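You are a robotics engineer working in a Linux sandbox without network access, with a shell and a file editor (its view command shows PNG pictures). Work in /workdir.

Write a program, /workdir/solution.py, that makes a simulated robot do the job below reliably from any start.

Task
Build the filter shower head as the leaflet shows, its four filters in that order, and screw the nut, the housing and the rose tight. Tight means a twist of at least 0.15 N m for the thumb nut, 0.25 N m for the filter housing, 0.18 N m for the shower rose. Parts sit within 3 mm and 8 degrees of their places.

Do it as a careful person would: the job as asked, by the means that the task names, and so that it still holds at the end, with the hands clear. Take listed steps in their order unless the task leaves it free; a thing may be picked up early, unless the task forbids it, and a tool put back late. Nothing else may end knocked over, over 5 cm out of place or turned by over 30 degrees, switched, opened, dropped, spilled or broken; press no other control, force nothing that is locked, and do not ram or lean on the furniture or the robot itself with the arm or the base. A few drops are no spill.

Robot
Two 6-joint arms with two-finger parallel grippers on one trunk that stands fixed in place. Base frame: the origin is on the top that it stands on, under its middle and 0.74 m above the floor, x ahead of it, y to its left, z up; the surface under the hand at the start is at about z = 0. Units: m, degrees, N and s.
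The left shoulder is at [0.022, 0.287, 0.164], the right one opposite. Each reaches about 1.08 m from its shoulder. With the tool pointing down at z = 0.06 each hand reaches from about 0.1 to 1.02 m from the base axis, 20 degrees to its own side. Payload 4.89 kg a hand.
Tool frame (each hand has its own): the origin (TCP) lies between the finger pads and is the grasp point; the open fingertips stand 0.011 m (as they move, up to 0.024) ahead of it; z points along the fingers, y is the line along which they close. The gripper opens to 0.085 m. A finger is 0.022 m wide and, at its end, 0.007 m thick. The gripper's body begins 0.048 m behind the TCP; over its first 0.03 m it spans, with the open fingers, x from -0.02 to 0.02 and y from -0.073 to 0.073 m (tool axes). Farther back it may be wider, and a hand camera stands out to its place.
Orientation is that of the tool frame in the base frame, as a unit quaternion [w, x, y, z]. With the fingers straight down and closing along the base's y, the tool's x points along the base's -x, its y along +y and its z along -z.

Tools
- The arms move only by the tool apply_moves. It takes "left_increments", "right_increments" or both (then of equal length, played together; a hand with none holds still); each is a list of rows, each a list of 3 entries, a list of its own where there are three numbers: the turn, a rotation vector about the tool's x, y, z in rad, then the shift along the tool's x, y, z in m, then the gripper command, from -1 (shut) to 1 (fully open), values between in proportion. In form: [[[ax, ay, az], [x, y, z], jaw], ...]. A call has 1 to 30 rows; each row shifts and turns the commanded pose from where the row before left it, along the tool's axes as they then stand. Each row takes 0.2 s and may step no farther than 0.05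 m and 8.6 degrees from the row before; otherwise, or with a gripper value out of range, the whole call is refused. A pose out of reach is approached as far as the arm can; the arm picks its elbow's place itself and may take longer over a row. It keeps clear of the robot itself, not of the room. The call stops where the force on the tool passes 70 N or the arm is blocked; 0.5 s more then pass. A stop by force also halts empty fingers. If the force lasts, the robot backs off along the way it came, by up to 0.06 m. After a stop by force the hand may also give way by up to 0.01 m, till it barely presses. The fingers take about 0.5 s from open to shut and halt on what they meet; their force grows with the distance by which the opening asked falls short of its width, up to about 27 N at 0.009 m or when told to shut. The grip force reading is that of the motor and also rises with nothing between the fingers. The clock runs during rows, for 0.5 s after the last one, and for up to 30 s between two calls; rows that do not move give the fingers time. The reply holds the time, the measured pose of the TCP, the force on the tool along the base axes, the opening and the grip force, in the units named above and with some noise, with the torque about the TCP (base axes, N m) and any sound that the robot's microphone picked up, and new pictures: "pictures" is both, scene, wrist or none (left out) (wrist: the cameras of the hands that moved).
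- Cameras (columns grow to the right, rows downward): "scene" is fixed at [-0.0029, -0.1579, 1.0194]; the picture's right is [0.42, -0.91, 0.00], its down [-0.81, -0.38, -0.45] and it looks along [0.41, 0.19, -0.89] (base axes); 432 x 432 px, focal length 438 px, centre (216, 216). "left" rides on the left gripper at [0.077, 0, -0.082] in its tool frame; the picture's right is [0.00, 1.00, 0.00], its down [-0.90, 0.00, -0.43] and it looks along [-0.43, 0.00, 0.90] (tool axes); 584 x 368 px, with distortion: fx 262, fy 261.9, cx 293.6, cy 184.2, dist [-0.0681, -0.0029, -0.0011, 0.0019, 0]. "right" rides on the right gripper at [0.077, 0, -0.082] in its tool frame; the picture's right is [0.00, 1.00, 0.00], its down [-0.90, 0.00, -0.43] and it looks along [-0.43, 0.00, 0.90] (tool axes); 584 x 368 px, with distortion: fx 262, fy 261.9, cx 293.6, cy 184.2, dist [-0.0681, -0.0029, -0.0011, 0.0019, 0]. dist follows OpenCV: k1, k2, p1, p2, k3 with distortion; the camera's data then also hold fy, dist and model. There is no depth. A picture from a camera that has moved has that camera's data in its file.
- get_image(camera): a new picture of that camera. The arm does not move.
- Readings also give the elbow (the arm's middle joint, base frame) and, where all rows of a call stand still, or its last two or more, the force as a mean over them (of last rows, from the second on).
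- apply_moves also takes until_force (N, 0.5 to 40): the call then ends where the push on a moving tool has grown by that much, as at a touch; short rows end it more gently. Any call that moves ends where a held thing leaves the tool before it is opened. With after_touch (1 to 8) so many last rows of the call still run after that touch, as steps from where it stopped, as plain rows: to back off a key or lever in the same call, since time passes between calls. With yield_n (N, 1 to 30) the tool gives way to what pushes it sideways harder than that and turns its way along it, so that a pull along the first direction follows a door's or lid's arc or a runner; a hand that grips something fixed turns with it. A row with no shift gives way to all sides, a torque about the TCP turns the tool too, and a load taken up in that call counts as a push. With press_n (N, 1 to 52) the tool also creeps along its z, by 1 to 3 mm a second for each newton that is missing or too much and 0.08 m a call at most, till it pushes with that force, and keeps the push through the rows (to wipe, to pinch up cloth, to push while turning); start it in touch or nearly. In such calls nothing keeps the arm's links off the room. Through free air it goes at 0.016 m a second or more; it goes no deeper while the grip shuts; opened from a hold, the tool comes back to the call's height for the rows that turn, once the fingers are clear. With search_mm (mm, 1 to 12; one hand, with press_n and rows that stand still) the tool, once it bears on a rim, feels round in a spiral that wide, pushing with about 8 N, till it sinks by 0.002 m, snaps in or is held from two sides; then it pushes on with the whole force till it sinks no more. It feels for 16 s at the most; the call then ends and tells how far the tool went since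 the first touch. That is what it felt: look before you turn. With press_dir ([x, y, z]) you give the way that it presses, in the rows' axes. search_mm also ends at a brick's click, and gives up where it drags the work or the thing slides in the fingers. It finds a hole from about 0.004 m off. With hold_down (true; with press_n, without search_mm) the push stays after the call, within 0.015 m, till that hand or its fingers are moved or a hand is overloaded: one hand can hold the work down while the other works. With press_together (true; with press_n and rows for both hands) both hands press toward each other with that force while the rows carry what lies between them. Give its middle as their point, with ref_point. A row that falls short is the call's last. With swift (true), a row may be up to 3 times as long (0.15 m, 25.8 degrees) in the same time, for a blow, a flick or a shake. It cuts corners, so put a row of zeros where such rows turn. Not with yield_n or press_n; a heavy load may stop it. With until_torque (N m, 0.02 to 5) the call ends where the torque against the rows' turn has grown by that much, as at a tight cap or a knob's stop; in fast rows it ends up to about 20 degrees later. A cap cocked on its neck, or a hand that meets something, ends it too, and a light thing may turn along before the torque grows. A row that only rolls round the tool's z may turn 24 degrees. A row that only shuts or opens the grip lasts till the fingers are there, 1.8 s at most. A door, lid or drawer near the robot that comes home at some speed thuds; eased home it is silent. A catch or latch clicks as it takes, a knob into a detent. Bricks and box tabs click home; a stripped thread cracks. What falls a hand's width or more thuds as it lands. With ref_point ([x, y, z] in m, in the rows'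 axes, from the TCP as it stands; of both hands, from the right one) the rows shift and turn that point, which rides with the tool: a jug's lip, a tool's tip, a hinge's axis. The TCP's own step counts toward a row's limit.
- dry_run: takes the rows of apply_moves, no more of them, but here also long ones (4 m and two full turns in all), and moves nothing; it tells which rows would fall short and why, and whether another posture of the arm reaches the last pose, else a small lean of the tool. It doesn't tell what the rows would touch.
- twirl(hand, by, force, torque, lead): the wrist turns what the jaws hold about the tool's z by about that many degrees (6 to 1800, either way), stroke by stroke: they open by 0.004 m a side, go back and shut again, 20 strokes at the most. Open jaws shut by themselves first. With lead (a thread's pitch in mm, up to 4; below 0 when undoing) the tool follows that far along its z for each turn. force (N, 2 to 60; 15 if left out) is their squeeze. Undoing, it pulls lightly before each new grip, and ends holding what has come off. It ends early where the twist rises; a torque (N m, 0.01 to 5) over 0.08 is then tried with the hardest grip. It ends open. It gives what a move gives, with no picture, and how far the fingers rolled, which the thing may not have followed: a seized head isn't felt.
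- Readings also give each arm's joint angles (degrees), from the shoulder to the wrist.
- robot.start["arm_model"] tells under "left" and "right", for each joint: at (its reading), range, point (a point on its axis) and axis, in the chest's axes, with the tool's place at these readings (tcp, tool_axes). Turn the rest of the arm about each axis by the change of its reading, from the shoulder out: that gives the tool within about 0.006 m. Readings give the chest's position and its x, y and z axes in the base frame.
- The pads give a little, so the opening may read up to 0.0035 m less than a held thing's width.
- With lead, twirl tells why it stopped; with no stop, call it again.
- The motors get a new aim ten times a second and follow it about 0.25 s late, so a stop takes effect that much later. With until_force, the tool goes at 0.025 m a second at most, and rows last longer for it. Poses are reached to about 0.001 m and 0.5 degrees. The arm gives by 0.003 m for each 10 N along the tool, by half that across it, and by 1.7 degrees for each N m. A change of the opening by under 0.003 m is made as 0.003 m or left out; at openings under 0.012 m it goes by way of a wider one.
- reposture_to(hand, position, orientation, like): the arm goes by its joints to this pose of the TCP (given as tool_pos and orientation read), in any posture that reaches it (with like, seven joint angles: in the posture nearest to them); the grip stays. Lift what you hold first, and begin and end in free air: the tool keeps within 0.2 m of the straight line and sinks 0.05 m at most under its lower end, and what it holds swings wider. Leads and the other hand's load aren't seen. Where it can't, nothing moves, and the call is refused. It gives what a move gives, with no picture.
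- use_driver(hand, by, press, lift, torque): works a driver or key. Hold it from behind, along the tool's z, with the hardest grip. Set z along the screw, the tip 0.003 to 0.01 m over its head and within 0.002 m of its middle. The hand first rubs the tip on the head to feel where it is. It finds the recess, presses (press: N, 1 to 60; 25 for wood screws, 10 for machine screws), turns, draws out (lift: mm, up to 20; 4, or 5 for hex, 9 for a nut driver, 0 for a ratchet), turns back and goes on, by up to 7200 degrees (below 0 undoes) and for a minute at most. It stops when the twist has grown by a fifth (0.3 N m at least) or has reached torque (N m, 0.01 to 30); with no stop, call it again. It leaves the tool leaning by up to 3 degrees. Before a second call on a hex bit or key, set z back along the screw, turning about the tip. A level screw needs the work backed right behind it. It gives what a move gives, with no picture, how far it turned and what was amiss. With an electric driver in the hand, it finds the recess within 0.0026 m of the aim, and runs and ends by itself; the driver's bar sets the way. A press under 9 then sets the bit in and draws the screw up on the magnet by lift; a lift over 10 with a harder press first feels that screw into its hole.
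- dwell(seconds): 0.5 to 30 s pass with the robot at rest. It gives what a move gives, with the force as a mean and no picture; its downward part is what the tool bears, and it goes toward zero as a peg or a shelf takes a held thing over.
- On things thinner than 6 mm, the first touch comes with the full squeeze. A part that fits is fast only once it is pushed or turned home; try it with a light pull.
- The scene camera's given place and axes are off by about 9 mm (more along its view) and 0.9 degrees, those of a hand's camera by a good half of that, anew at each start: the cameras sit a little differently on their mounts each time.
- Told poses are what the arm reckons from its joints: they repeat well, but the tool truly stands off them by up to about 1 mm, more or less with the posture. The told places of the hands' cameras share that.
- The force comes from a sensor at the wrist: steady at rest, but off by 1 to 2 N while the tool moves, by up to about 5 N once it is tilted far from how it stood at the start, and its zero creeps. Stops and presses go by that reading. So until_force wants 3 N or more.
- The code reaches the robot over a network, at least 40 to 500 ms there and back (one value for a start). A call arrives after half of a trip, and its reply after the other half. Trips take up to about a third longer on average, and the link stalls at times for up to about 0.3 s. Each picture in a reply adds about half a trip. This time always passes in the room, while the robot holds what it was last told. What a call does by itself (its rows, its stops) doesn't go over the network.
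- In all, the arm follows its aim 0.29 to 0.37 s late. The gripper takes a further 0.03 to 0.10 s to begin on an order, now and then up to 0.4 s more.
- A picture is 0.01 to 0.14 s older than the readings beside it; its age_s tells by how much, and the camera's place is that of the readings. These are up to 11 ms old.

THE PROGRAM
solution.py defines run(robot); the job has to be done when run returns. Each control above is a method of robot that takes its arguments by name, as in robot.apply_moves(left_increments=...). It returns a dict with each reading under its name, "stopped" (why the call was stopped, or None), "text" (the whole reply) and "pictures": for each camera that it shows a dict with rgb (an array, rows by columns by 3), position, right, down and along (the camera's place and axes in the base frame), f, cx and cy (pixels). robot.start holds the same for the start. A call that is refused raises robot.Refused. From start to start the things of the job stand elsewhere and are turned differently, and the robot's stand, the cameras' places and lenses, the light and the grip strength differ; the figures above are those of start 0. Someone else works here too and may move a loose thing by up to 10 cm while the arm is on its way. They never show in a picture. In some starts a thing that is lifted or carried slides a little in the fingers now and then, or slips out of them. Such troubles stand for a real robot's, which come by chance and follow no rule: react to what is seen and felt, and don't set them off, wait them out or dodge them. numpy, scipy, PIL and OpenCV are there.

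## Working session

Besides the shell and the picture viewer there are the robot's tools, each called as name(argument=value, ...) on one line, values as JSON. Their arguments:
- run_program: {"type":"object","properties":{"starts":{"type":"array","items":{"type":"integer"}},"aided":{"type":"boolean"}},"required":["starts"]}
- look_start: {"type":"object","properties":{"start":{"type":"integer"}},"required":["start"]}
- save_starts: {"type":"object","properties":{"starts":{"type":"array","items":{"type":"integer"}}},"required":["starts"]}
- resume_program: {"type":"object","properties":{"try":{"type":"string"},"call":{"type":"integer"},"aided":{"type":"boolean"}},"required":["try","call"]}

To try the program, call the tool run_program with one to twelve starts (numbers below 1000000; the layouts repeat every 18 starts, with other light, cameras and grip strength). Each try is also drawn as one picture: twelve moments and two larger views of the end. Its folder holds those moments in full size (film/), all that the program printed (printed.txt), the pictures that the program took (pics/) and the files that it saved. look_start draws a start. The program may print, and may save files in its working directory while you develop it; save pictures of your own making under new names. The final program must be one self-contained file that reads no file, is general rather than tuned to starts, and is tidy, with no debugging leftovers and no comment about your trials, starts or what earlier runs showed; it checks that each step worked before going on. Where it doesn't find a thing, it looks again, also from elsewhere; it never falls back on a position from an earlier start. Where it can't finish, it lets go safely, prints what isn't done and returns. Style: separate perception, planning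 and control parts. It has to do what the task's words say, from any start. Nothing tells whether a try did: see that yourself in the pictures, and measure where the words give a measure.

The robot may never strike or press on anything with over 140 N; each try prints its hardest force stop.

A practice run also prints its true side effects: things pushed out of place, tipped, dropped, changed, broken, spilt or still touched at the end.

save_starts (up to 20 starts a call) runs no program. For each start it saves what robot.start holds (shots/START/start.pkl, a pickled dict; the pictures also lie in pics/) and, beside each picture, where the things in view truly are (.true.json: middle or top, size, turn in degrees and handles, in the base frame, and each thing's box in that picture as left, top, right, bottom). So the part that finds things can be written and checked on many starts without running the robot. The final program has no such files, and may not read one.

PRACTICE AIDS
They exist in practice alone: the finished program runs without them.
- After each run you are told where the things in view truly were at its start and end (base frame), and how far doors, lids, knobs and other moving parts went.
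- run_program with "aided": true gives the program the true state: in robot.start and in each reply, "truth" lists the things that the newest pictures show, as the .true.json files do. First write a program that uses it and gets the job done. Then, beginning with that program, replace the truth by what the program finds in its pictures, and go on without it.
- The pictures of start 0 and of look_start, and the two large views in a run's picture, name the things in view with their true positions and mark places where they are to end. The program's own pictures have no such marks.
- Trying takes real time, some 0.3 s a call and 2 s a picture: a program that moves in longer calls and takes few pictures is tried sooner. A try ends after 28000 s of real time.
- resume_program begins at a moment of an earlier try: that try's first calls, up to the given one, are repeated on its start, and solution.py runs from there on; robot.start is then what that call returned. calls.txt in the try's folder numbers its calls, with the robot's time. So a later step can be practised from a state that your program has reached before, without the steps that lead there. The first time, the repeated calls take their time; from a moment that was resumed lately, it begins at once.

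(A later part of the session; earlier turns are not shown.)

```bash
cd /workdir && ls && wc -l src/* && cat src/s0_head.py src/s1_shapes.py
```

```text
__pycache__
dev
final.py
pics
runs
shots
solution.py
src
start0
v
  122 src/s0_head.py
  213 src/s1_shapes.py
   90 src/s2_match.py
  299 src/s2_scene.py
  143 src/s2_view.py
  295 src/s3_plan.py
  135 src/s4_control.py
  349 src/s5_job.py
 1646 total
"""Builds the filter shower head with the right arm and its hand camera.

The file has five parts: shapes and geometry, perception, planning, control, and the job.
Lengths are in metres and angles in degrees. A hand pose is a position with a yaw about the
vertical and a lean about the closing line; a positive lean lifts the camera.
"""
from copy import copy
from dataclasses import dataclass, field, replace
from functools import cached_property, lru_cache
from itertools import product

import cv2
import numpy as np
from scipy.optimize import least_squares


class Setback(Exception):
    """A step did not work; it may be tried again."""


class Dropped(Setback):
    """The held part has left the fingers."""


# ======================================================================================
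# Shapes and geometry
# ======================================================================================

MM = 0.001
UP = np.array([0.0, 0.0, 1.0])
LEVEL = np.eye(3)[:2]
DOWN = np.diag([-1.0, 1.0, -1.0])


def unit(v):
    v = np.asarray(v, float)
    return v / np.maximum(np.linalg.norm(v, axis=-1, keepdims=True), 1e-12)


def rotation(vector):
    """Matrix of a rotation vector in radians."""
    return cv2.Rodrigues(np.asarray(vector, float))[0]


def rotation_vector(matrix):
    sine = 0.5 * np.array([matrix[2, 1] - matrix[1, 2], matrix[0, 2] - matrix[2, 0],
                           matrix[1, 0] - matrix[0, 1]])
    return unit(sine) * np.arctan2(np.linalg.norm(sine), (np.trace(matrix) - 1) / 2)


def quaternion_matrix(q):
    q = np.asarray(q, float)
    return rotation(unit(q[1:]) * 2 * np.arctan2(np.linalg.norm(q[1:]), q[0]))


def across(axis):
    """Two unit vectors square to the axis and to each other."""
    first = unit(np.cross(axis, np.eye(3)[np.argmin(np.abs(axis))]))
    return np.array([first, np.cross(axis, first)])


def direction(heading, tilt=90.0):
    """Unit vector that tilts from the vertical toward the heading."""
    h, t = np.radians(heading), np.radians(tilt)
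    return np.array([np.sin(t) * np.cos(h), np.sin(t) * np.sin(h), np.cos(t)])


def heading_of(v):
    return float(np.degrees(np.arctan2(v[1], v[0])))


def tilt_of(v):
    return float(np.degrees(np.arctan2(np.hypot(v[0], v[1]), v[2])))


def wrap(angle):
    return (angle + 180.0) % 360.0 - 180.0


def flat_distance(a, b):
    return float(np.hypot(a[0] - b[0], a[1] - b[1]))


def fingertip(opening):
    """How far the fingertips stand ahead of the TCP at this opening."""
    return float(np.interp(opening / MM, [0, 14, 28, 40, 57, 70, 85],
                           [23.6, 24.1, 23.7, 22.4, 19.4, 15.9, 10.8])) * MM


@dataclass(frozen=True, eq=False)
class Pose:
    """A pose of the hand."""
    position: np.ndarray
    yaw: float = 0.0
    lean: float = 0.0

    @property
    def axes(self):
        return (rotation([0, 0, np.radians(self.yaw)]) @ rotation([0, np.radians(self.lean), 0])
                @ DOWN)

    def shifted(self, by):
        return replace(self, position=self.position + by)

    def raised(self, by):
        return self.shifted(UP * by)

    def at_height(self, z):
        return self.raised(z - self.position[2])

    def backed(self, by):
        return self.shifted(-self.axes[:, 2] * by)

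    def toward(self, other, share):
        return Pose(self.position + (other.position - self.position) * share,
                    self.yaw + (other.yaw - self.yaw) * share,
                    self.lean + (other.lean - self.lean) * share)

    def gap(self, other):
        """Distance and angle to another pose."""
        return (float(np.linalg.norm(other.position - self.position)),
                float(np.hypot(other.yaw - self.yaw, other.lean - self.lean)))


class Shape:
    """A solid of revolution.

    An outline lists its corners as (radius, height, surface) in millimetres: outward along
    the bottom, up, and inward along the top. The surface runs to the next corner.
    """

    CELL = 0.5 * MM

    def __init__(self, *outlines):
        self.outlines = outlines
        self.sides = [(np.array(a[:2]) * MM, np.array(b[:2]) * MM, a[2])
                      for outline in outlines for a, b in zip(outline, outline[1:] + outline[:1])]
        self.corners = np.array([side[0] for side in self.sides])
        self.surfaces = sorted({side[2] for side in self.sides} - {None})
        self.radius, self.top = self.corners.max(axis=0)
        self.bottom = self.corners[:, 1].min()
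        self.size = float(np.linalg.norm(self.corners, axis=1).max())

    def joined(self, other, height):
        """This shape with another one on the same axis."""
        return Shape(*self.outlines, *([(r, h + height / MM, surface) for r, h, surface in outline]
                                       for outline in other.outlines))

    def depth(self, axis):
        """How far the lowest point lies under the origin."""
        rise = np.asarray(axis)[..., 2:]
        return (np.sqrt(np.maximum(1 - rise ** 2, 0)) * self.corners[:, 0]
                - rise * self.corners[:, 1]).max(axis=-1)

    @cached_property
    def _distances(self):
        """Signed distances to the surface, on a grid of heights and radii."""
        half = int(np.ceil((self.size + 10 * MM) / self.CELL))
        solid = np.zeros((2 * half + 1, half + 1), np.uint8)
        for outline in self.outlines:
            corners = np.array([corner[:2] for corner in outline]) * MM / self.CELL + [0, half]
            cv2.fillPoly(solid, [np.round(corners).astype(np.int32)], 1)
        outside, inside = (cv2.distanceTransform(m, cv2.DIST_L2, 5) for m in (1 - solid, solid))
        return (outside - np.maximum(inside - 1, 0)) * self.CELL

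    def distance(self, radii, heights):
        half = self._distances.shape[1] - 1
        column, row = radii / self.CELL, heights / self.CELL + half
        near_column, near_row = np.clip(column, 0, half), np.clip(row, 0, 2 * half)
        return (self._distances[np.round(near_row).astype(int), np.round(near_column).astype(int)]
                + np.hypot(column - near_column, row - near_row) * self.CELL)

    @lru_cache(maxsize=None)
    def sight(self, tilt, distance):
        """What an eye sees of the shape from this far away and this far off its axis.

        Returns points on the edges, the edges' directions there, and for each surface some
        points on it with the directions that they mirror. All are in axes whose z is the
        shape's axis and whose x faces the eye.
        """
        eye = direction(0, tilt) * distance

        def around(profile, angles):
            return np.stack([profile[..., 0] * np.cos(angles), profile[..., 0] * np.sin(angles),
                             profile[..., 1] * np.ones_like(angles)], axis=-1)

        def seen(points):
            steps = np.arange(1.5 * MM, 2 * self.size, 1.5 * MM)[:, None, None]
            ray = points + unit(eye - points) * steps
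            return self.distance(np.hypot(ray[..., 0], ray[..., 1]), ray[..., 2]).min(0) >= 0

        spacing = self.radius / 7
        edges, tangents, patches = [], [], {}
        for start, end, surface in self.sides:
            length = np.linalg.norm(end - start)
            normal = np.array([end[1] - start[1], start[0] - end[0]]) / length
            if start[0] > 0:
                angles = np.linspace(0, 2 * np.pi, int(2 * np.pi * start[0] / spacing) + 4, False)
                edges.append(around(start, angles))
                tangents.append(around(np.array([1.0, 0.0]), angles + np.pi / 2))
            if normal[0] > 0.3 and length > spacing:
                line = np.linspace(start, end, int(length / spacing) + 2)[1:-1]
                grazing = line[0, 0] - normal[1] / normal[0] * (eye[2] - line[0, 1])
                for sign in (1, -1) if abs(grazing) < eye[0] else ():
                    angles = np.full(len(line), sign * np.arccos(grazing / eye[0]))
                    edges.append(around(line, angles))
                    tangents.append(around((end - start) / length, angles))
            if surface:
                count = int(np.pi * (start[0] + end[0]) * length / spacing ** 2 / 2) + 1
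                angles = np.arange(count) * np.pi * (3 - np.sqrt(5))
                points = around(np.linspace(0.8 * start + 0.2 * end, 0.2 * start + 0.8 * end,
                                            count), angles)
                normals, to_eye = around(normal, angles), unit(eye - points)
                facing = (normals * to_eye).sum(axis=1)
                spots = np.stack([points, 2 * facing[:, None] * normals - to_eye], axis=1)
                patches.setdefault(surface, []).extend(spots[(facing > 0.4) & seen(points)])
        edges, tangents = np.concatenate(edges), np.concatenate(tangents)
        visible = seen(edges)
        return (edges[visible].astype(np.float32), tangents[visible].astype(np.float32),
                {name: np.array(spots, np.float32) for name, spots in patches.items() if spots})


def tube(bore, diameter, height, faces, wall):
    inner, outer, half = bore / 2, diameter / 2, height / 2
    return Shape([(inner, -half, faces), (outer, -half, wall), (outer, half, faces),
                  (inner, half, None)])


def cartridge(filling):
    """A filter: a filling between white rims."""
    return Shape([(5.4, -8, None), (7.6, -8, filling), (18.2, -8, None), (20.2, -8, filling),
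                  (20.2, 8, None), (18.2, 8, filling), (7.6, 8, None), (5.4, 8, None)])


@dataclass(frozen=True, eq=False)
class Kind:
    """A thing on the table.

    Its seat is the height of its middle over the board once it is built in. Its rests are the
    tilts at which it lies by itself.
    """
    name: str
    shape: Shape
    seat: float = 0.0
    two_sided: bool = True
    rests: tuple = (0, 90)
    least_match: float = 0.2
    may_lean: bool = True


BASE = Kind("filter base", Shape([
    (0, 0, None), (58, 0, None), (58, 14, "slate"), (12, 14, None), (12, 40, None), (29, 40, None),
    (29, 56, None), (22, 56, None), (22, 68, "white"), (5, 68, None), (4.5, 152, "white"),
    (0, 152, None)]), two_sided=False, rests=(0,), may_lean=False)
RING = Kind("sealing ring", tube(45.5, 57, 4, "black", "black"), 58 * MM, rests=(0,))
STRAINER = Kind("strainer", tube(11.4, 40, 8, "mesh", "steel"), 72 * MM)
FLEECE = Kind("fleece filter", tube(11, 40, 16, "white", "white"), 84 * MM)
ZINC = Kind("zinc filter", cartridge("yellow"), 100 * MM)
CARBON = Kind("carbon filter", cartridge("black"), 116 * MM)
CERAMIC = Kind("ceramic filter", cartridge("orange"), 132 * MM)
NUT = Kind("thumb nut", tube(10, 27.5, 11, "blue", "blue"), 145.5 * MM)
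HOUSING = Kind("filter housing", Shape([
    (24.5, -57.5, None), (27.3, -57.5, "chrome"), (27.3, -43, None), (26.5, 40, "steel"),
    (26.5, 43.5, None), (9, 43.5, "steel"), (9, 57.5, None), (0, 57.5, None), (0, 40, None),
    (24.5, 40, None)]), 117.5 * MM, two_sided=False, rests=(0, 90, 180))
WASHER = Kind("washer", tube(20, 32, 4, "red", "red"), 163 * MM, rests=(0,))
ROSE = Kind("shower rose", Shape([
    (0, -9, "yellow"), (10, -9, None), (10, -21, "chrome"), (15, -21, "chrome"), (15, -7, "chrome"),
    (29, 7, "chrome"), (29, 18, None), (27, 21, "dotted"), (0, 21, None)]),
    186 * MM, two_sided=False, rests=(0, 63, 90, 180))
PEG = Kind("ring's peg", Shape([(0, -6, None), (25.5, -6, None), (25.5, 3, None), (22.2, 3, None),
                                (22.2, 6, "white"), (0, 6, None)]), rests=(0,), may_lean=False)
STUD = Kind("spare stud", Shape([(0, -6, None), (10, -6, None), (10, 6, "white"), (0, 6, None)]),
            rests=(0,), may_lean=False)
PEGS = {RING: PEG, WASHER: replace(STUD, name="washer's peg")}
PEG_REST = 21 * MM
LEAFLET_ORDER = (RING, STRAINER, FLEECE, ZINC, CARBON, CERAMIC, NUT, HOUSING, WASHER, ROSE)


@lru_cache(maxsize=None)
def assembly(parts):
    """The shape of the base with these parts on it."""
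    return assembly(parts[:-1]).joined(parts[-1].shape, parts[-1].seat) if parts else BASE.shape


@dataclass(frozen=True, eq=False)
class Body:
    """A shape in its place, with how well the pictures bear that out."""
    shape: Shape
    position: np.ndarray
    axis: np.ndarray = field(default_factory=UP.copy)
    match: float = 0.0

    @property
    def lowest(self):
        return float(self.position[2] - self.shape.depth(self.axis))

    def distance(self, points):
        offsets = points - self.position
        heights = offsets @ self.axis
        radii = np.sqrt(np.maximum((offsets ** 2).sum(axis=-1) - heights ** 2, 0))
        return self.shape.distance(radii, heights)

    def circles(self, profile):
        """Points on the circles through these (radius, height) pairs."""
        angles = np.linspace(0, 2 * np.pi, 20, False)
        spokes = np.c_[np.cos(angles), np.sin(angles)] @ across(self.axis)
        return np.concatenate([self.position + h * self.axis + r * spokes for r, h in profile])

    def hull(self):
        return self.circles(self.shape.corners)

    def filling(self):
        """Points on it and within it."""
        return self.circles([*self.shape.corners, *self.shape.corners * [0.5, 1]])

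    def slices(self):
        """Convex sets of points that make up the body."""
        return [self.circles((start, end)) for start, end, _ in self.shape.sides if end[1] > start[1]]


CAMERA_PLACE = np.array([77, 0, -82]) * MM


def hand_boxes(opening):
    """The hand as boxes (lower corner, upper corner) in its own axes, from the fingertips back."""
    gap, tip = opening / 2 / MM, fingertip(opening) / MM
    fingers = [box for half, inner, outer, back, front in (
        (11, gap, gap + 7.5, tip - 8, tip), (11, gap, gap + 15, tip - 45, tip - 8),
        (19, gap * 0.5, gap + 33, -60, tip - 45))
        for box in (((-half, inner, back), (half, outer, front)),
                    ((-half, -outer, back), (half, -inner, front)))]
    body = [((-20, -45, -78), (20, 45, -48)), ((-40, -45, -170), (40, 45, -78)),
            ((40, -25, -115), (100, 25, -72)), ((-45, -45, -260), (45, 45, -170))]
    return np.array(fingers + body) * MM
```

```bash
cd /workdir && cat src/s2_view.py src/s2_match.py
```

```text
# ======================================================================================
# Perception
# ======================================================================================

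# Ranges of lightness, redness, blueness and speckle, as logarithms against the board's colour.
ANY = (-9, 9)
SURFACES = {
    "board": ((-1.2, 0.3), (-0.04, 0.03), (-0.02, 0.04), ANY),
    "slate": ((-1.3, -0.1), (0.0, 0.06), (-0.15, -0.06), ANY),
    "black": ((-9, -0.55), (0.05, 0.14), (-0.12, -0.02), ANY),
    "white": ((0.15, 9), (0.06, 0.12), (-0.12, -0.03), (0, 0.025)),
    "dotted": ((-0.25, 9), (0.07, 0.13), (-0.13, -0.01), (0.04, 9)),
    "mesh": ((-0.25, 9), (0.07, 0.13), (-0.13, -0.01), (0.03, 9)),
    "chrome": ((-0.05, 9), (0.07, 0.16), (-0.18, -0.02), ANY),
    "steel": ((-0.6, 9), (0.07, 0.18), (-0.2, -0.02), ANY),
    "paper": ((-0.3, 9), (0.05, 0.14), (-0.2, -0.03), ANY),
    "yellow": (ANY, (0.16, 0.36), (-1.2, -0.55), ANY),
    "orange": (ANY, (0.45, 0.9), (-0.9, -0.35), ANY),
    "red": (ANY, (0.45, 1.3), (-0.2, -0.03), ANY),
    "blue": (ANY, (-0.6, -0.12), (0.18, 0.6), ANY),
}
MIRRORS = ("chrome", "steel", "mesh")
TOLERANCES = np.array([0.15, 0.025, 0.03, 0.015], np.float32)


@dataclass
class Camera:
    """What has been learnt of the hand camera: its shift and turn, and the board's colour in it."""
    mount: np.ndarray = field(default_factory=lambda: np.zeros(6))
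    board_colour: np.ndarray = None


class View:
    """A picture of the hand camera with the lens's distortion taken out."""

    SIZE = (660, 410)

    def __init__(self, picture, tool_position, tool_axes, opening, camera):
        self.tool_position, self.tool_axes, self.opening = tool_position, tool_axes, opening
        self.told_position = np.array(picture["position"], float)
        self.told_axes = np.array([picture[name] for name in ("right", "down", "along")], float).T
        self.focal, self.middle = picture["f"], np.array(self.SIZE) / 2
        lens = np.array([[picture["f"], 0, picture["cx"]],
                         [0, picture.get("fy", picture["f"]), picture["cy"]], [0, 0, 1]])
        ideal = np.array([[self.focal, 0, self.middle[0]], [0, self.focal, self.middle[1]],
                          [0, 0, 1]])
        maps = cv2.initUndistortRectifyMap(lens, np.array(picture.get("dist", np.zeros(5)), float),
                                           None, ideal, self.SIZE, cv2.CV_32FC1)
        rgb = np.asarray(picture["rgb"], np.float32)
        self.rgb = np.clip(cv2.remap(rgb, *maps, cv2.INTER_CUBIC, None, cv2.BORDER_REPLICATE), 0, 255)
        self._framed = cv2.erode(cv2.remap(np.ones(rgb.shape[:2], np.uint8), *maps, cv2.INTER_NEAREST),
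                                 np.ones((5, 5), np.uint8), borderValue=0)
        self.place(camera.mount)
        if camera.board_colour is None:
            camera.board_colour = self._bluest_colour()
        self._maps = {0: self._find_edges()}
        self._looks = self._find_looks(camera.board_colour)

    def place(self, mount):
        """Sets the camera's pose, given how it sits on its mount."""
        self.position = self.told_position + self.told_axes @ mount[:3]
        self.axes = self.told_axes @ rotation(mount[3:])
        self.__dict__.pop("clear", None)

    def project(self, points):
        local = (points - self.position) @ self.axes
        return local[..., :2] / np.maximum(local[..., 2:], 0.01) * self.focal + self.middle

    def on_level(self, pixels, height):
        """Where the rays through these pixels meet a level plane."""
        flat = (np.asarray(pixels, float) - self.middle) / self.focal
        rays = np.concatenate([flat, np.ones_like(flat[..., :1])], axis=-1) @ self.axes.T
        return self.position + rays * (height - self.position[2]) / np.minimum(rays[..., 2:], -0.05)

    def _blanked(self, mask, solids):
        mask = mask.copy()
        for points in solids:
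            outline = cv2.convexHull(np.round(self.project(points)).astype(np.int32))
            cv2.fillConvexPoly(mask, outline, 0)
        return mask

    @cached_property
    def clear(self):
        """1 where the picture shows the room, 0 on the fingers and outside the frame."""
        corners = [np.array(np.meshgrid(*zip(*box))).reshape(3, -1).T
                   for box in hand_boxes(self.opening)[:7]]
        return self._blanked(self._framed, self.tool_position + corners @ self.tool_axes.T)

    def without(self, solids):
        """The same view with some convex sets of points blanked out."""
        view = copy(self)
        view.clear = self._blanked(self.clear, solids)
        return view

    def shows(self, points):
        return sample(self.clear, self.project(points)) > 0

    def _find_edges(self):
        """Edges as vectors at twice their angle, of length about 1 on the crest of a clear one."""
        shade = cv2.GaussianBlur(np.sqrt(self.rgb + 4), (0, 0), 0.7)
        dx, dy = (cv2.Sobel(shade, cv2.CV_32F, *order, scale=1 / 8) for order in ((1, 0), (0, 1)))
        energy = (dx * dx + dy * dy).sum(axis=2)
        doubled = np.dstack([(dx * dx - dy * dy).sum(axis=2), 2 * (dx * dy).sum(axis=2)])
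        crest = cv2.GaussianBlur(cv2.dilate(energy, np.ones((3, 3), np.uint8)), (0, 0), 1.0)
        return doubled / (crest + 0.06)[..., None]

    def edges(self, blur):
        if blur not in self._maps:
            self._maps[blur] = cv2.GaussianBlur(self._maps[0], (0, 0), blur) * (1 + blur / 2)
        return self._maps[blur]

    def _bluest_colour(self):
        """The colour of the large blue-grey thing in the picture."""
        colours = np.log(cv2.blur(self.rgb, (5, 5))[self.clear > 0] + 4)
        blueness = colours[:, 2] - colours[:, 0]
        return np.median(colours[blueness > np.percentile(blueness, 78)], axis=0)

    def _find_looks(self, board_colour):
        def logs(blur):
            return np.log(cv2.GaussianBlur(self.rgb, (0, 0), blur) + 4) - board_colour

        light, (red, green, blue) = logs(0.6).mean(axis=2), cv2.split(logs(1.0))
        pits = cv2.morphologyEx(light, cv2.MORPH_BLACKHAT, np.ones((5, 5), np.uint8))
        return light, red - green, blue - green, cv2.GaussianBlur(np.minimum(pits, 0.2), (0, 0), 2)

    def likeness(self, surface):
        """How much each pixel looks like this surface, from 0 to 1."""
        if surface not in self._maps:
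            misfit = sum(((look - np.clip(look, *limits)) / tolerance) ** 2 for look, limits, tolerance
                         in zip(self._looks, SURFACES[surface], TOLERANCES))
            self._maps[surface] = np.exp(-misfit / 2)
        return self._maps[surface]


def sample(image, pixels):
    """An image's values at an array of pixels; 0 outside."""
    count = pixels.size // 2
    rows = np.zeros((count // 1024 + 1, 1024, 2), np.float32)
    rows.reshape(-1, 2)[:count] = pixels.reshape(-1, 2)
    values = cv2.remap(image, rows, None, cv2.INTER_LINEAR).reshape(-1, *image.shape[2:])
    return values[:count].reshape(pixels.shape[:-1] + image.shape[2:])


def evidence(view, shape, positions, axes, blur, alike):
    """How well a picture bears out each of many poses of a shape.

    Returns, for the edges and then for each surface, their agreement with the picture and the
    share of them that is in view. Poses that are alike share one sight of the shape.
    """
    to_eye = view.position - positions
    distances = np.linalg.norm(to_eye, axis=1)
    rises = (to_eye * axes).sum(axis=1)
    facing = unit(to_eye - axes * rises[:, None] + 1e-9)
    frames = (np.stack([facing, np.cross(axes, facing), axes], axis=1) @ view.axes).astype(np.float32)
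    origins = (-to_eye @ view.axes).astype(np.float32)[:, None]
    step = 5 if alike else 12
    tilts = np.round(np.degrees(np.arccos(np.clip(rises / distances, -1, 1))) / step).astype(int)
    ranges = np.clip(np.round(np.log2(distances) * 2), -7, 0).astype(int)
    sights = np.full(len(tilts), tilts[0] * 8 - ranges[0]) if alike else tilts * 8 - ranges
    thin = slice(None, None, 1 if blur < 1 else 2 if alike else 3)
    result = np.zeros((1 + len(shape.surfaces), 2, len(positions)))

    def flatten(points, chosen):
        local = points @ frames[chosen] + origins[chosen]
        flat = local[..., :2] / np.maximum(local[..., 2:], 0.01)
        pixels = flat * view.focal + view.middle.astype(np.float32)
        return flat, pixels, sample(view.clear, pixels)

    for sight in np.unique(sights):
        edges, tangents, patches = shape.sight(sight // 8 * step, 2.0 ** -(sight % 8 / 2))
        chosen = np.flatnonzero(sights == sight)
        flat, pixels, seen = flatten(edges[thin], chosen)
        way = tangents[thin] @ frames[chosen]
        x, y = (way[..., i] - flat[..., i] * way[..., 2] for i in (0, 1))
        found = sample(view.edges(blur), pixels)
        along = (found[..., 0] * (y * y - x * x) - found[..., 1] * 2 * x * y) / (x * x + y * y + 1e-9)
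        result[0][:, chosen] = (along * seen).mean(axis=1), seen.mean(axis=1)
        count = sum(len(spots[thin]) for spots in patches.values())
        for surface, spots in patches.items():
            _, pixels, seen = flatten(spots[thin, 0], chosen)
            if surface in MIRRORS:  # They have no colour of their own where they mirror the table.
                seen = seen * (frames[chosen] @ view.axes[2] @ spots[thin, 1].T > 0.1)
            agreement = (sample(view.likeness(surface), pixels) * seen).sum(axis=1)
            result[1 + shape.surfaces.index(surface)][:, chosen] = np.array(
                [agreement, seen.sum(axis=1)]) / count
    return result


def matches(views, shape, positions, axes, blur=0.0, alike=True):
    """A figure from 0 to about 1 for each pose, over all the views."""
    total = sum(evidence(view, shape, positions, axes, blur, alike) for view in views)
    agreement, seen = total[:, 0], total[:, 1]
    weights = np.clip(seen[1:] / 0.1, 1e-3, 1)
    likeness = (agreement[1:] + 0.001) / (seen[1:] + 0.005) + 0.02
    colour = np.exp((weights * np.log(likeness)).sum(axis=0) / weights.sum(axis=0))
    return agreement[0] / np.maximum(seen[0], 0.85) * (0.2 + 0.8 * colour)


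COARSE, FINE = (2, 1.4, 1, 0.7, 0, 0, 0, 0), (0.7, 0, 0, 0, 0)


def fit(views, body, shifts, tilts=(), blurs=COARSE):
    """Moves a body to where it best suits the views.

    Its position may change by about each of the shifts, and its axis by about each of the tilts.
    """
    views = [view for view in views if view.shows(body.hull()).mean() > 0.2]
    if not views:
        return replace(body, match=0.0)
    modes = np.array([[*shift, 0, 0, 0] for shift in shifts] + [[0, 0, 0, *tilt] for tilt in tilts])
    dice = np.random.default_rng(0)
    mean, spread = np.zeros(len(modes)), np.eye(len(modes))

    def poses(draws):
        changes = draws @ modes
        return body.position + changes[:, :3], unit(body.axis + changes[:, 3:])

    for blur in blurs:
        draws = np.vstack([mean, dice.multivariate_normal(mean, spread, 40 * len(modes))])
        scores = matches(views, body.shape, *poses(draws), blur) - 0.002 * (draws ** 2).sum(axis=1)
        best = draws[np.argsort(-scores)[:len(draws) // 8]]
        spread = 0.15 * spread + 0.85 * (best - mean).T @ (best - mean) / len(best)
        mean = best.mean(axis=0)
    positions, axes = poses(mean[None])
    return Body(body.shape, positions[0], axes[0], float(matches(views, body.shape, positions, axes)[0]))


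def fit_freely(views, body):
    """Fits a body that may lie in any way."""
    body = fit(views, body, np.eye(3) * 4 * MM, across(body.axis) * 0.2)
    return fit(views, body, np.eye(3) * 1.5 * MM, across(body.axis) * 0.07, FINE)
```

```bash
cd /workdir && cat src/s2_scene.py
```

```text
BOARD_TOP = 12 * MM
TABLE_AREA = ((0.12, -0.64), (0.68, 0.46))


def table_grid(step, height):
    (x0, y0), (x1, y1) = TABLE_AREA
    x, y = np.meshgrid(np.arange(x0, x1, step), np.arange(y0, y1, step))
    return np.dstack([x, y, np.full_like(x, height)])


def largest_patch(views, surface, grid, allowed=True):
    """The points of a level grid that lie in the largest patch of this surface."""
    seen = np.array([sample(view.clear, view.project(grid)) for view in views])
    alike = np.array([sample(view.likeness(surface), view.project(grid)) for view in views])
    mask = (((alike * seen).sum(axis=0) > 0.5 * seen.sum(axis=0)) & allowed).astype(np.uint8)
    mask = cv2.morphologyEx(mask, cv2.MORPH_OPEN, np.ones((5, 5), np.uint8))
    count, labels, stats, _ = cv2.connectedComponentsWithStats(mask)
    return grid[labels == 1 + np.argmax(stats[1:, cv2.CC_STAT_AREA])] if count > 1 else grid[:0, 0]


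@dataclass(frozen=True, eq=False)
class Bench:
    """The parts board on the table, and the leaflet that leans back behind it."""
    middle: np.ndarray
    axes: np.ndarray
    half_size: np.ndarray
    leaflet_foot: float
    leaflet_span: tuple

    LEAFLET_TOP = 0.27
    LEAFLET_SLOPE = 0.68

    @classmethod
    def seen_in(cls, views):
        grid = table_grid(2 * MM, BOARD_TOP)
        board = largest_patch(views, "board", grid)
        if len(board) * (2 * MM) ** 2 < 0.05:
            return None
        middle, size, angle = cv2.minAreaRect((board[:, :2] / MM).astype(np.float32))
        grid = table_grid(2 * MM, 0.0)
        far_edge = board[:, 0].max()
        paper = largest_patch(views, "paper", grid, np.abs(grid[..., 0] - far_edge - 0.08) < 0.07)
        foot, span = far_edge + 0.03, (-1.0, 1.0)
        if len(paper) * (2 * MM) ** 2 > 0.003:
            foot = np.percentile([paper[paper[:, 1] == y, 0].min() for y in set(paper[:, 1])], 25)
            along = paper[np.abs(paper[:, 0] - foot - 15 * MM) < 8 * MM, 1]
            span = (along.min(), along.max())
        return cls(np.array(middle) * MM, rotation(UP * np.radians(angle))[:2, :2],
                   np.array(size) * MM / 2 + MM, foot, span)

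    def off_board(self, points):
        """Level distance outside the board's outline; negative within it."""
        return (np.abs((points[..., :2] - self.middle) @ self.axes) - self.half_size).max(axis=-1)

    def level(self, points):
        return np.where(self.off_board(points) < 0, BOARD_TOP, 0.0)

    def leaflet_distance(self, points):
        x, y, z = np.moveaxis(points, -1, 0)
        return np.max([(self.leaflet_foot + self.LEAFLET_SLOPE * z - x) * 0.82, z - self.LEAFLET_TOP,
                       self.leaflet_span[0] - y, y - self.leaflet_span[1]], axis=0)

    def leaflet_pieces(self, height):
        """The leaflet from this height up, and its side borders."""
        right, left = self.leaflet_span
        return [np.array([[self.leaflet_foot + self.LEAFLET_SLOPE * z, y, z]
                          for y in span for z in (lowest, self.LEAFLET_TOP)])
                for span, lowest in (((right, left), height), ((right - 0.02, right + 0.03), 0.0),
                                     ((left - 0.03, left + 0.02), 0.0))]

    def ground_distance(self, points):
        return np.minimum(points[..., 2],
                          np.maximum(points[..., 2] - BOARD_TOP, self.off_board(points)))


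def resting_axes(kind):
    """The ways in which a part may lie, about 10 mm apart at its ends."""
    tilts = {*kind.rests, 30, 60} if kind.may_lean and kind is not HOUSING else kind.rests
    counts = [int(2 * np.pi * kind.shape.size * np.sin(np.radians(tilt)) / (10 * MM)) + 1
              for tilt in tilts]
    return np.array([direction(360 * i / count, tilt)
                     for tilt, count in zip(tilts, counts) for i in range(count)])


def guess_places(views, kind, shape, bench):
    """A few different places on the table where the views may show a part, the likeliest first."""
    axes = resting_axes(kind)
    grid = table_grid(4 * MM, BOARD_TOP + min(shape.radius, -shape.bottom)).reshape(-1, 3)
    grid = grid[bench.leaflet_distance(grid * [1, 1, 0]) > 5 * MM]
    guesses = []
    for view in views:
        hints = sum(view.likeness(surface) for surface in kind.shape.surfaces)
        hints = ((cv2.blur(hints, (5, 5)) > 0.45) * view.clear).astype(np.uint8)
        gaps = sample(cv2.distanceTransform(1 - hints, cv2.DIST_L2, 3), view.project(grid))
        gaps *= (grid - view.position) @ view.axes[:, 2] / view.focal
        seeds = grid[(gaps < 0.8 * min(shape.size, 65 * MM)) & view.shows(grid)]
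        if len(seeds):
            feet = seeds * [1, 1, 0] + UP * bench.level(seeds)[:, None]
            positions = (feet + UP * shape.depth(axes)[:, None, None]).reshape(-1, 3)
            turned = np.repeat(axes, len(seeds), axis=0)
            scores = matches([view], shape, positions, turned, 1.4, alike=False)
            guesses += [Body(shape, positions[i], turned[i], scores[i])
                        for i in np.argsort(-scores)[:300]]

    def differ(a, b):
        cosine = abs(a.axis @ b.axis) if kind.two_sided else a.axis @ b.axis
        return np.linalg.norm(a.position - b.position) > 0.3 * shape.size or cosine < 0.7

    chosen = []
    for guess in sorted(guesses, key=lambda body: -body.match):
        if len(chosen) < 8 and all(differ(guess, other) for other in chosen):
            chosen.append(guess)
    return chosen


def calibrate(camera, views, bodies):
    """Finds how the camera sits on its mount, from upright bodies that several views show.

    Returns whether the views then agree with each other.
    """
    for reach in (6 * MM, 2 * MM, 1 * MM):
        sightings = []
        for view in views:
            for index, body in enumerate(bodies):
                tall = body.shape is BASE.shape
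                if view.shows(body.hull()).mean() > 0.95:
                    seen = fit([view], body, LEVEL * reach, LEVEL * reach * 6 if tall else ())
                    heights = [body.shape.top, 20 * MM] if tall else [body.shape.top]
                    sightings += [(view, index, height, view.project(seen.position + seen.axis * height))
                                  for height in heights if seen.match > 0.3]
        if len(sightings) < 12:
            return False

        def misses(values):
            for view in views:
                view.place(values[:6])
            shifts = values[6:].reshape(-1, 2) @ LEVEL
            return np.concatenate([view.project(bodies[i].position + shifts[i] + UP * height) - pixel
                                   for view, i, height, pixel in sightings] + [values * 20])

        found = least_squares(misses, np.r_[camera.mount, np.zeros(2 * len(bodies))],
                              loss="cauchy", f_scale=reach / MM * 0.4, x_scale=MM)
        error = np.median(np.abs(misses(found.x)))
        camera.mount = found.x[:6]
        bodies = [replace(body, position=body.position + shift)
                  for body, shift in zip(bodies, found.x[6:].reshape(-1, 2) @ LEVEL)]
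    return error < 0.5


class Scene:
    """Where the things on the table are. The base's body grows with each part that is put on."""

    SEARCH_ORDER = (BASE, NUT, WASHER, CERAMIC, ZINC, CARBON, RING, FLEECE, STRAINER, STUD, ROSE,
                    HOUSING)

    def __init__(self):
        self.camera = Camera()
        self.bench = None
        self.bodies = {}
        self.built = []

    def shape_of(self, kind):
        return assembly(tuple(self.built)) if kind is BASE else kind.shape

    def others(self, kind):
        return [body for other, body in self.bodies.items() if other is not kind]

    def add_to_base(self, kind):
        self.built.append(kind)
        self.bodies.pop(kind, None)
        self.bodies[BASE] = replace(self.bodies[BASE], shape=self.shape_of(BASE))

    def unhidden(self, views, kind, height):
        """The views without the other things that rise above this height."""
        solids = [points for other, body in self.bodies.items()
                  if other not in (kind, PEGS.get(kind), HOUSING)
                  for points in body.slices() if points[:, 2].max() > height]
        return [view.without(solids) for view in views]

    def _gap(self, kind, body):
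        """How far a body is from the nearest other thing."""
        points = body.filling()
        return np.min([self.bench.leaflet_distance(points)]
                      + [other.distance(points) for name, other in self.bodies.items()
                         if name not in (kind, PEGS.get(kind))])

    def _fit_lying(self, views, kind, body):
        """Fits a body that lies about. One that seems to rest by itself is taken as such."""
        if not kind.may_lean:
            return fit(views, body, LEVEL * 4 * MM)
        free = fit_freely(views, body)
        axis = -free.axis if kind.two_sided and free.axis[2] < 0 else free.axis
        tilt = min(kind.rests, key=lambda rest: abs(rest - tilt_of(axis)))
        axis = direction(heading_of(axis), tilt)
        swing = [np.cross(UP, axis) * 0.1] if tilt % 180 else ()
        grounds = (self.bench.level(free.position), PEG_REST)[:2 if kind in PEGS else 1]
        resting = max((fit(views, Body(body.shape, free.position * [1, 1, 0]
                                       + UP * (ground + body.shape.depth(axis)), axis),
                           LEVEL * 4 * MM, swing) for ground in grounds), key=lambda b: b.match)
        propped = (self._gap(kind, free) < 4 * MM
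                   or abs(self.bench.off_board(free.position)) < body.shape.radius)
        return resting if resting.match > (0.9 if propped else 0.7) * free.match else free

    def recheck(self, views, kind):
        """Fits a thing near where it was last seen. Returns whether it is there."""
        body = self.bodies[kind]
        views = self.unhidden(views, kind, max(body.hull()[:, 2].max(), 27 * MM))
        found = self._fit_lying(views, kind, body)
        if found.match > kind.least_match:
            self.bodies[kind] = found
        return found.match > kind.least_match

    def search(self, views, kind):
        """Looks for a thing in the open, and then on other things. Returns whether it was found."""
        self.bodies.pop(kind, None)
        leaflet = self.bench.leaflet_pieces(70 * MM if kind is HOUSING else -5 * MM)
        views = [view.without(leaflet) for view in views]
        best = kind.least_match
        for height, trust in ((15 * MM, 1.0), (33 * MM, 0.75)):
            unexplained = self.unhidden(views, kind, height)
            for guess in guess_places(unexplained, kind, self.shape_of(kind), self.bench):
                body = self._fit_lying(unexplained, kind, guess)
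                if body.match * trust > best and self._has_room(kind, body):
                    best, self.bodies[kind] = body.match * trust, body
            if best > 0.3:
                break
        return kind in self.bodies

    def _has_room(self, kind, body):
        return self._gap(kind, body) > -5 * MM and body.lowest > -6 * MM

    def update(self, views):
        """Checks every thing that is not built in yet, and searches for those that are gone."""
        self.bench = Bench.seen_in(views) or self.bench
        kinds = [kind for kind in self.SEARCH_ORDER if kind not in self.built]
        for kind in kinds:
            if kind in self.bodies and not self.recheck(views, kind):
                del self.bodies[kind]
        for kind in kinds:
            if kind not in self.bodies and self.search(views, kind) and kind in PEGS:
                body, peg = self.bodies[kind], PEGS[kind]
                if abs(body.lowest - PEG_REST) < 3 * MM and peg not in self.bodies:
                    self.bodies[peg] = Body(peg.shape, body.position * [1, 1, 0] + UP * 18 * MM)

    def check_neighbours(self, views, kind):
        """Finds again the things near a part that the views no longer show in their places."""
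        for other, body in list(self.bodies.items()):
            if (other in (BASE, *LEAFLET_ORDER) and other is not kind
                    and flat_distance(body.position, self.bodies[kind].position) < 0.16):
                clear = self.unhidden(views, other, max(body.hull()[:, 2].max(), 27 * MM))
                if (max(view.shows(body.hull()).mean() for view in clear) > 0.8
                        and fit(clear, body, LEVEL * 3 * MM).match < 0.7 * other.least_match
                        and not self.search(views, other)):
                    self.bodies[other] = body

    def seat_of(self, kind):
        return self.bodies[BASE].position + UP * kind.seat

    def is_on_base(self, kind):
        body, seat = self.bodies[kind], self.seat_of(kind)
        return flat_distance(body.position, seat) < 20 * MM and body.position[2] > seat[2] - 6 * MM

    def is_seated(self, kind):
        body = self.bodies[kind]
        upright = abs(body.axis[2]) if kind.two_sided else body.axis[2]
        return (np.linalg.norm(body.position - self.seat_of(kind)) < 2.8 * MM
                and upright > np.cos(np.radians(7)))

    def find_on_base(self, views, kind):
        """Looks for a part on the base, in its seat or above. Returns whether it is there."""
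        self.bodies.pop(kind, None)
        seat, base = self.seat_of(kind), self.bodies[BASE]
        views = self.unhidden(views, kind, seat[2] + kind.shape.top) if kind is RING else views
        rise = base.position[2] + base.shape.top - kind.shape.bottom - seat[2]
        aside = np.arange(-12, 13, 4) * MM if kind is RING else [0.0]
        places = seat + np.array(list(product(aside, aside, np.arange(0, rise + 3 * MM, 1.5 * MM))))
        axes = [UP] + [direction(heading, 14) for heading in range(0, 360, 60)]
        guesses = []
        for axis in axes:
            scores = matches(views, kind.shape, places, np.tile(axis, (len(places), 1)), 1.0, False)
            guesses.append(Body(kind.shape, places[np.argmax(scores)], axis, scores.max()))
        upright = fit(views, guesses[0], np.diag([0.5, 0.5, 2]) * MM)
        askew = fit_freely(views, max(guesses, key=lambda body: body.match))
        found = upright if upright.match > 0.85 * askew.match else askew
        if found.match > kind.least_match:
            self.bodies[kind] = found
        return kind in self.bodies


def find_in_hand(view, body):
    """Fits a held part, which may have slid or swung between the fingers."""
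    sideways, closing, ahead = view.tool_axes.T
    swing = np.cross(closing, body.axis)
    kept = fit([view], body, [sideways * 1.5 * MM, closing * MM], [swing * 0.02])
    moved = fit([view], body, [sideways * 5 * MM, closing * MM, ahead * 5 * MM], [swing * 0.2])
    moved = fit([view], moved, view.tool_axes.T * MM, [swing * 0.05, closing * 0.02], FINE)
    return kept if kept.match > 0.9 * moved.match else moved
```

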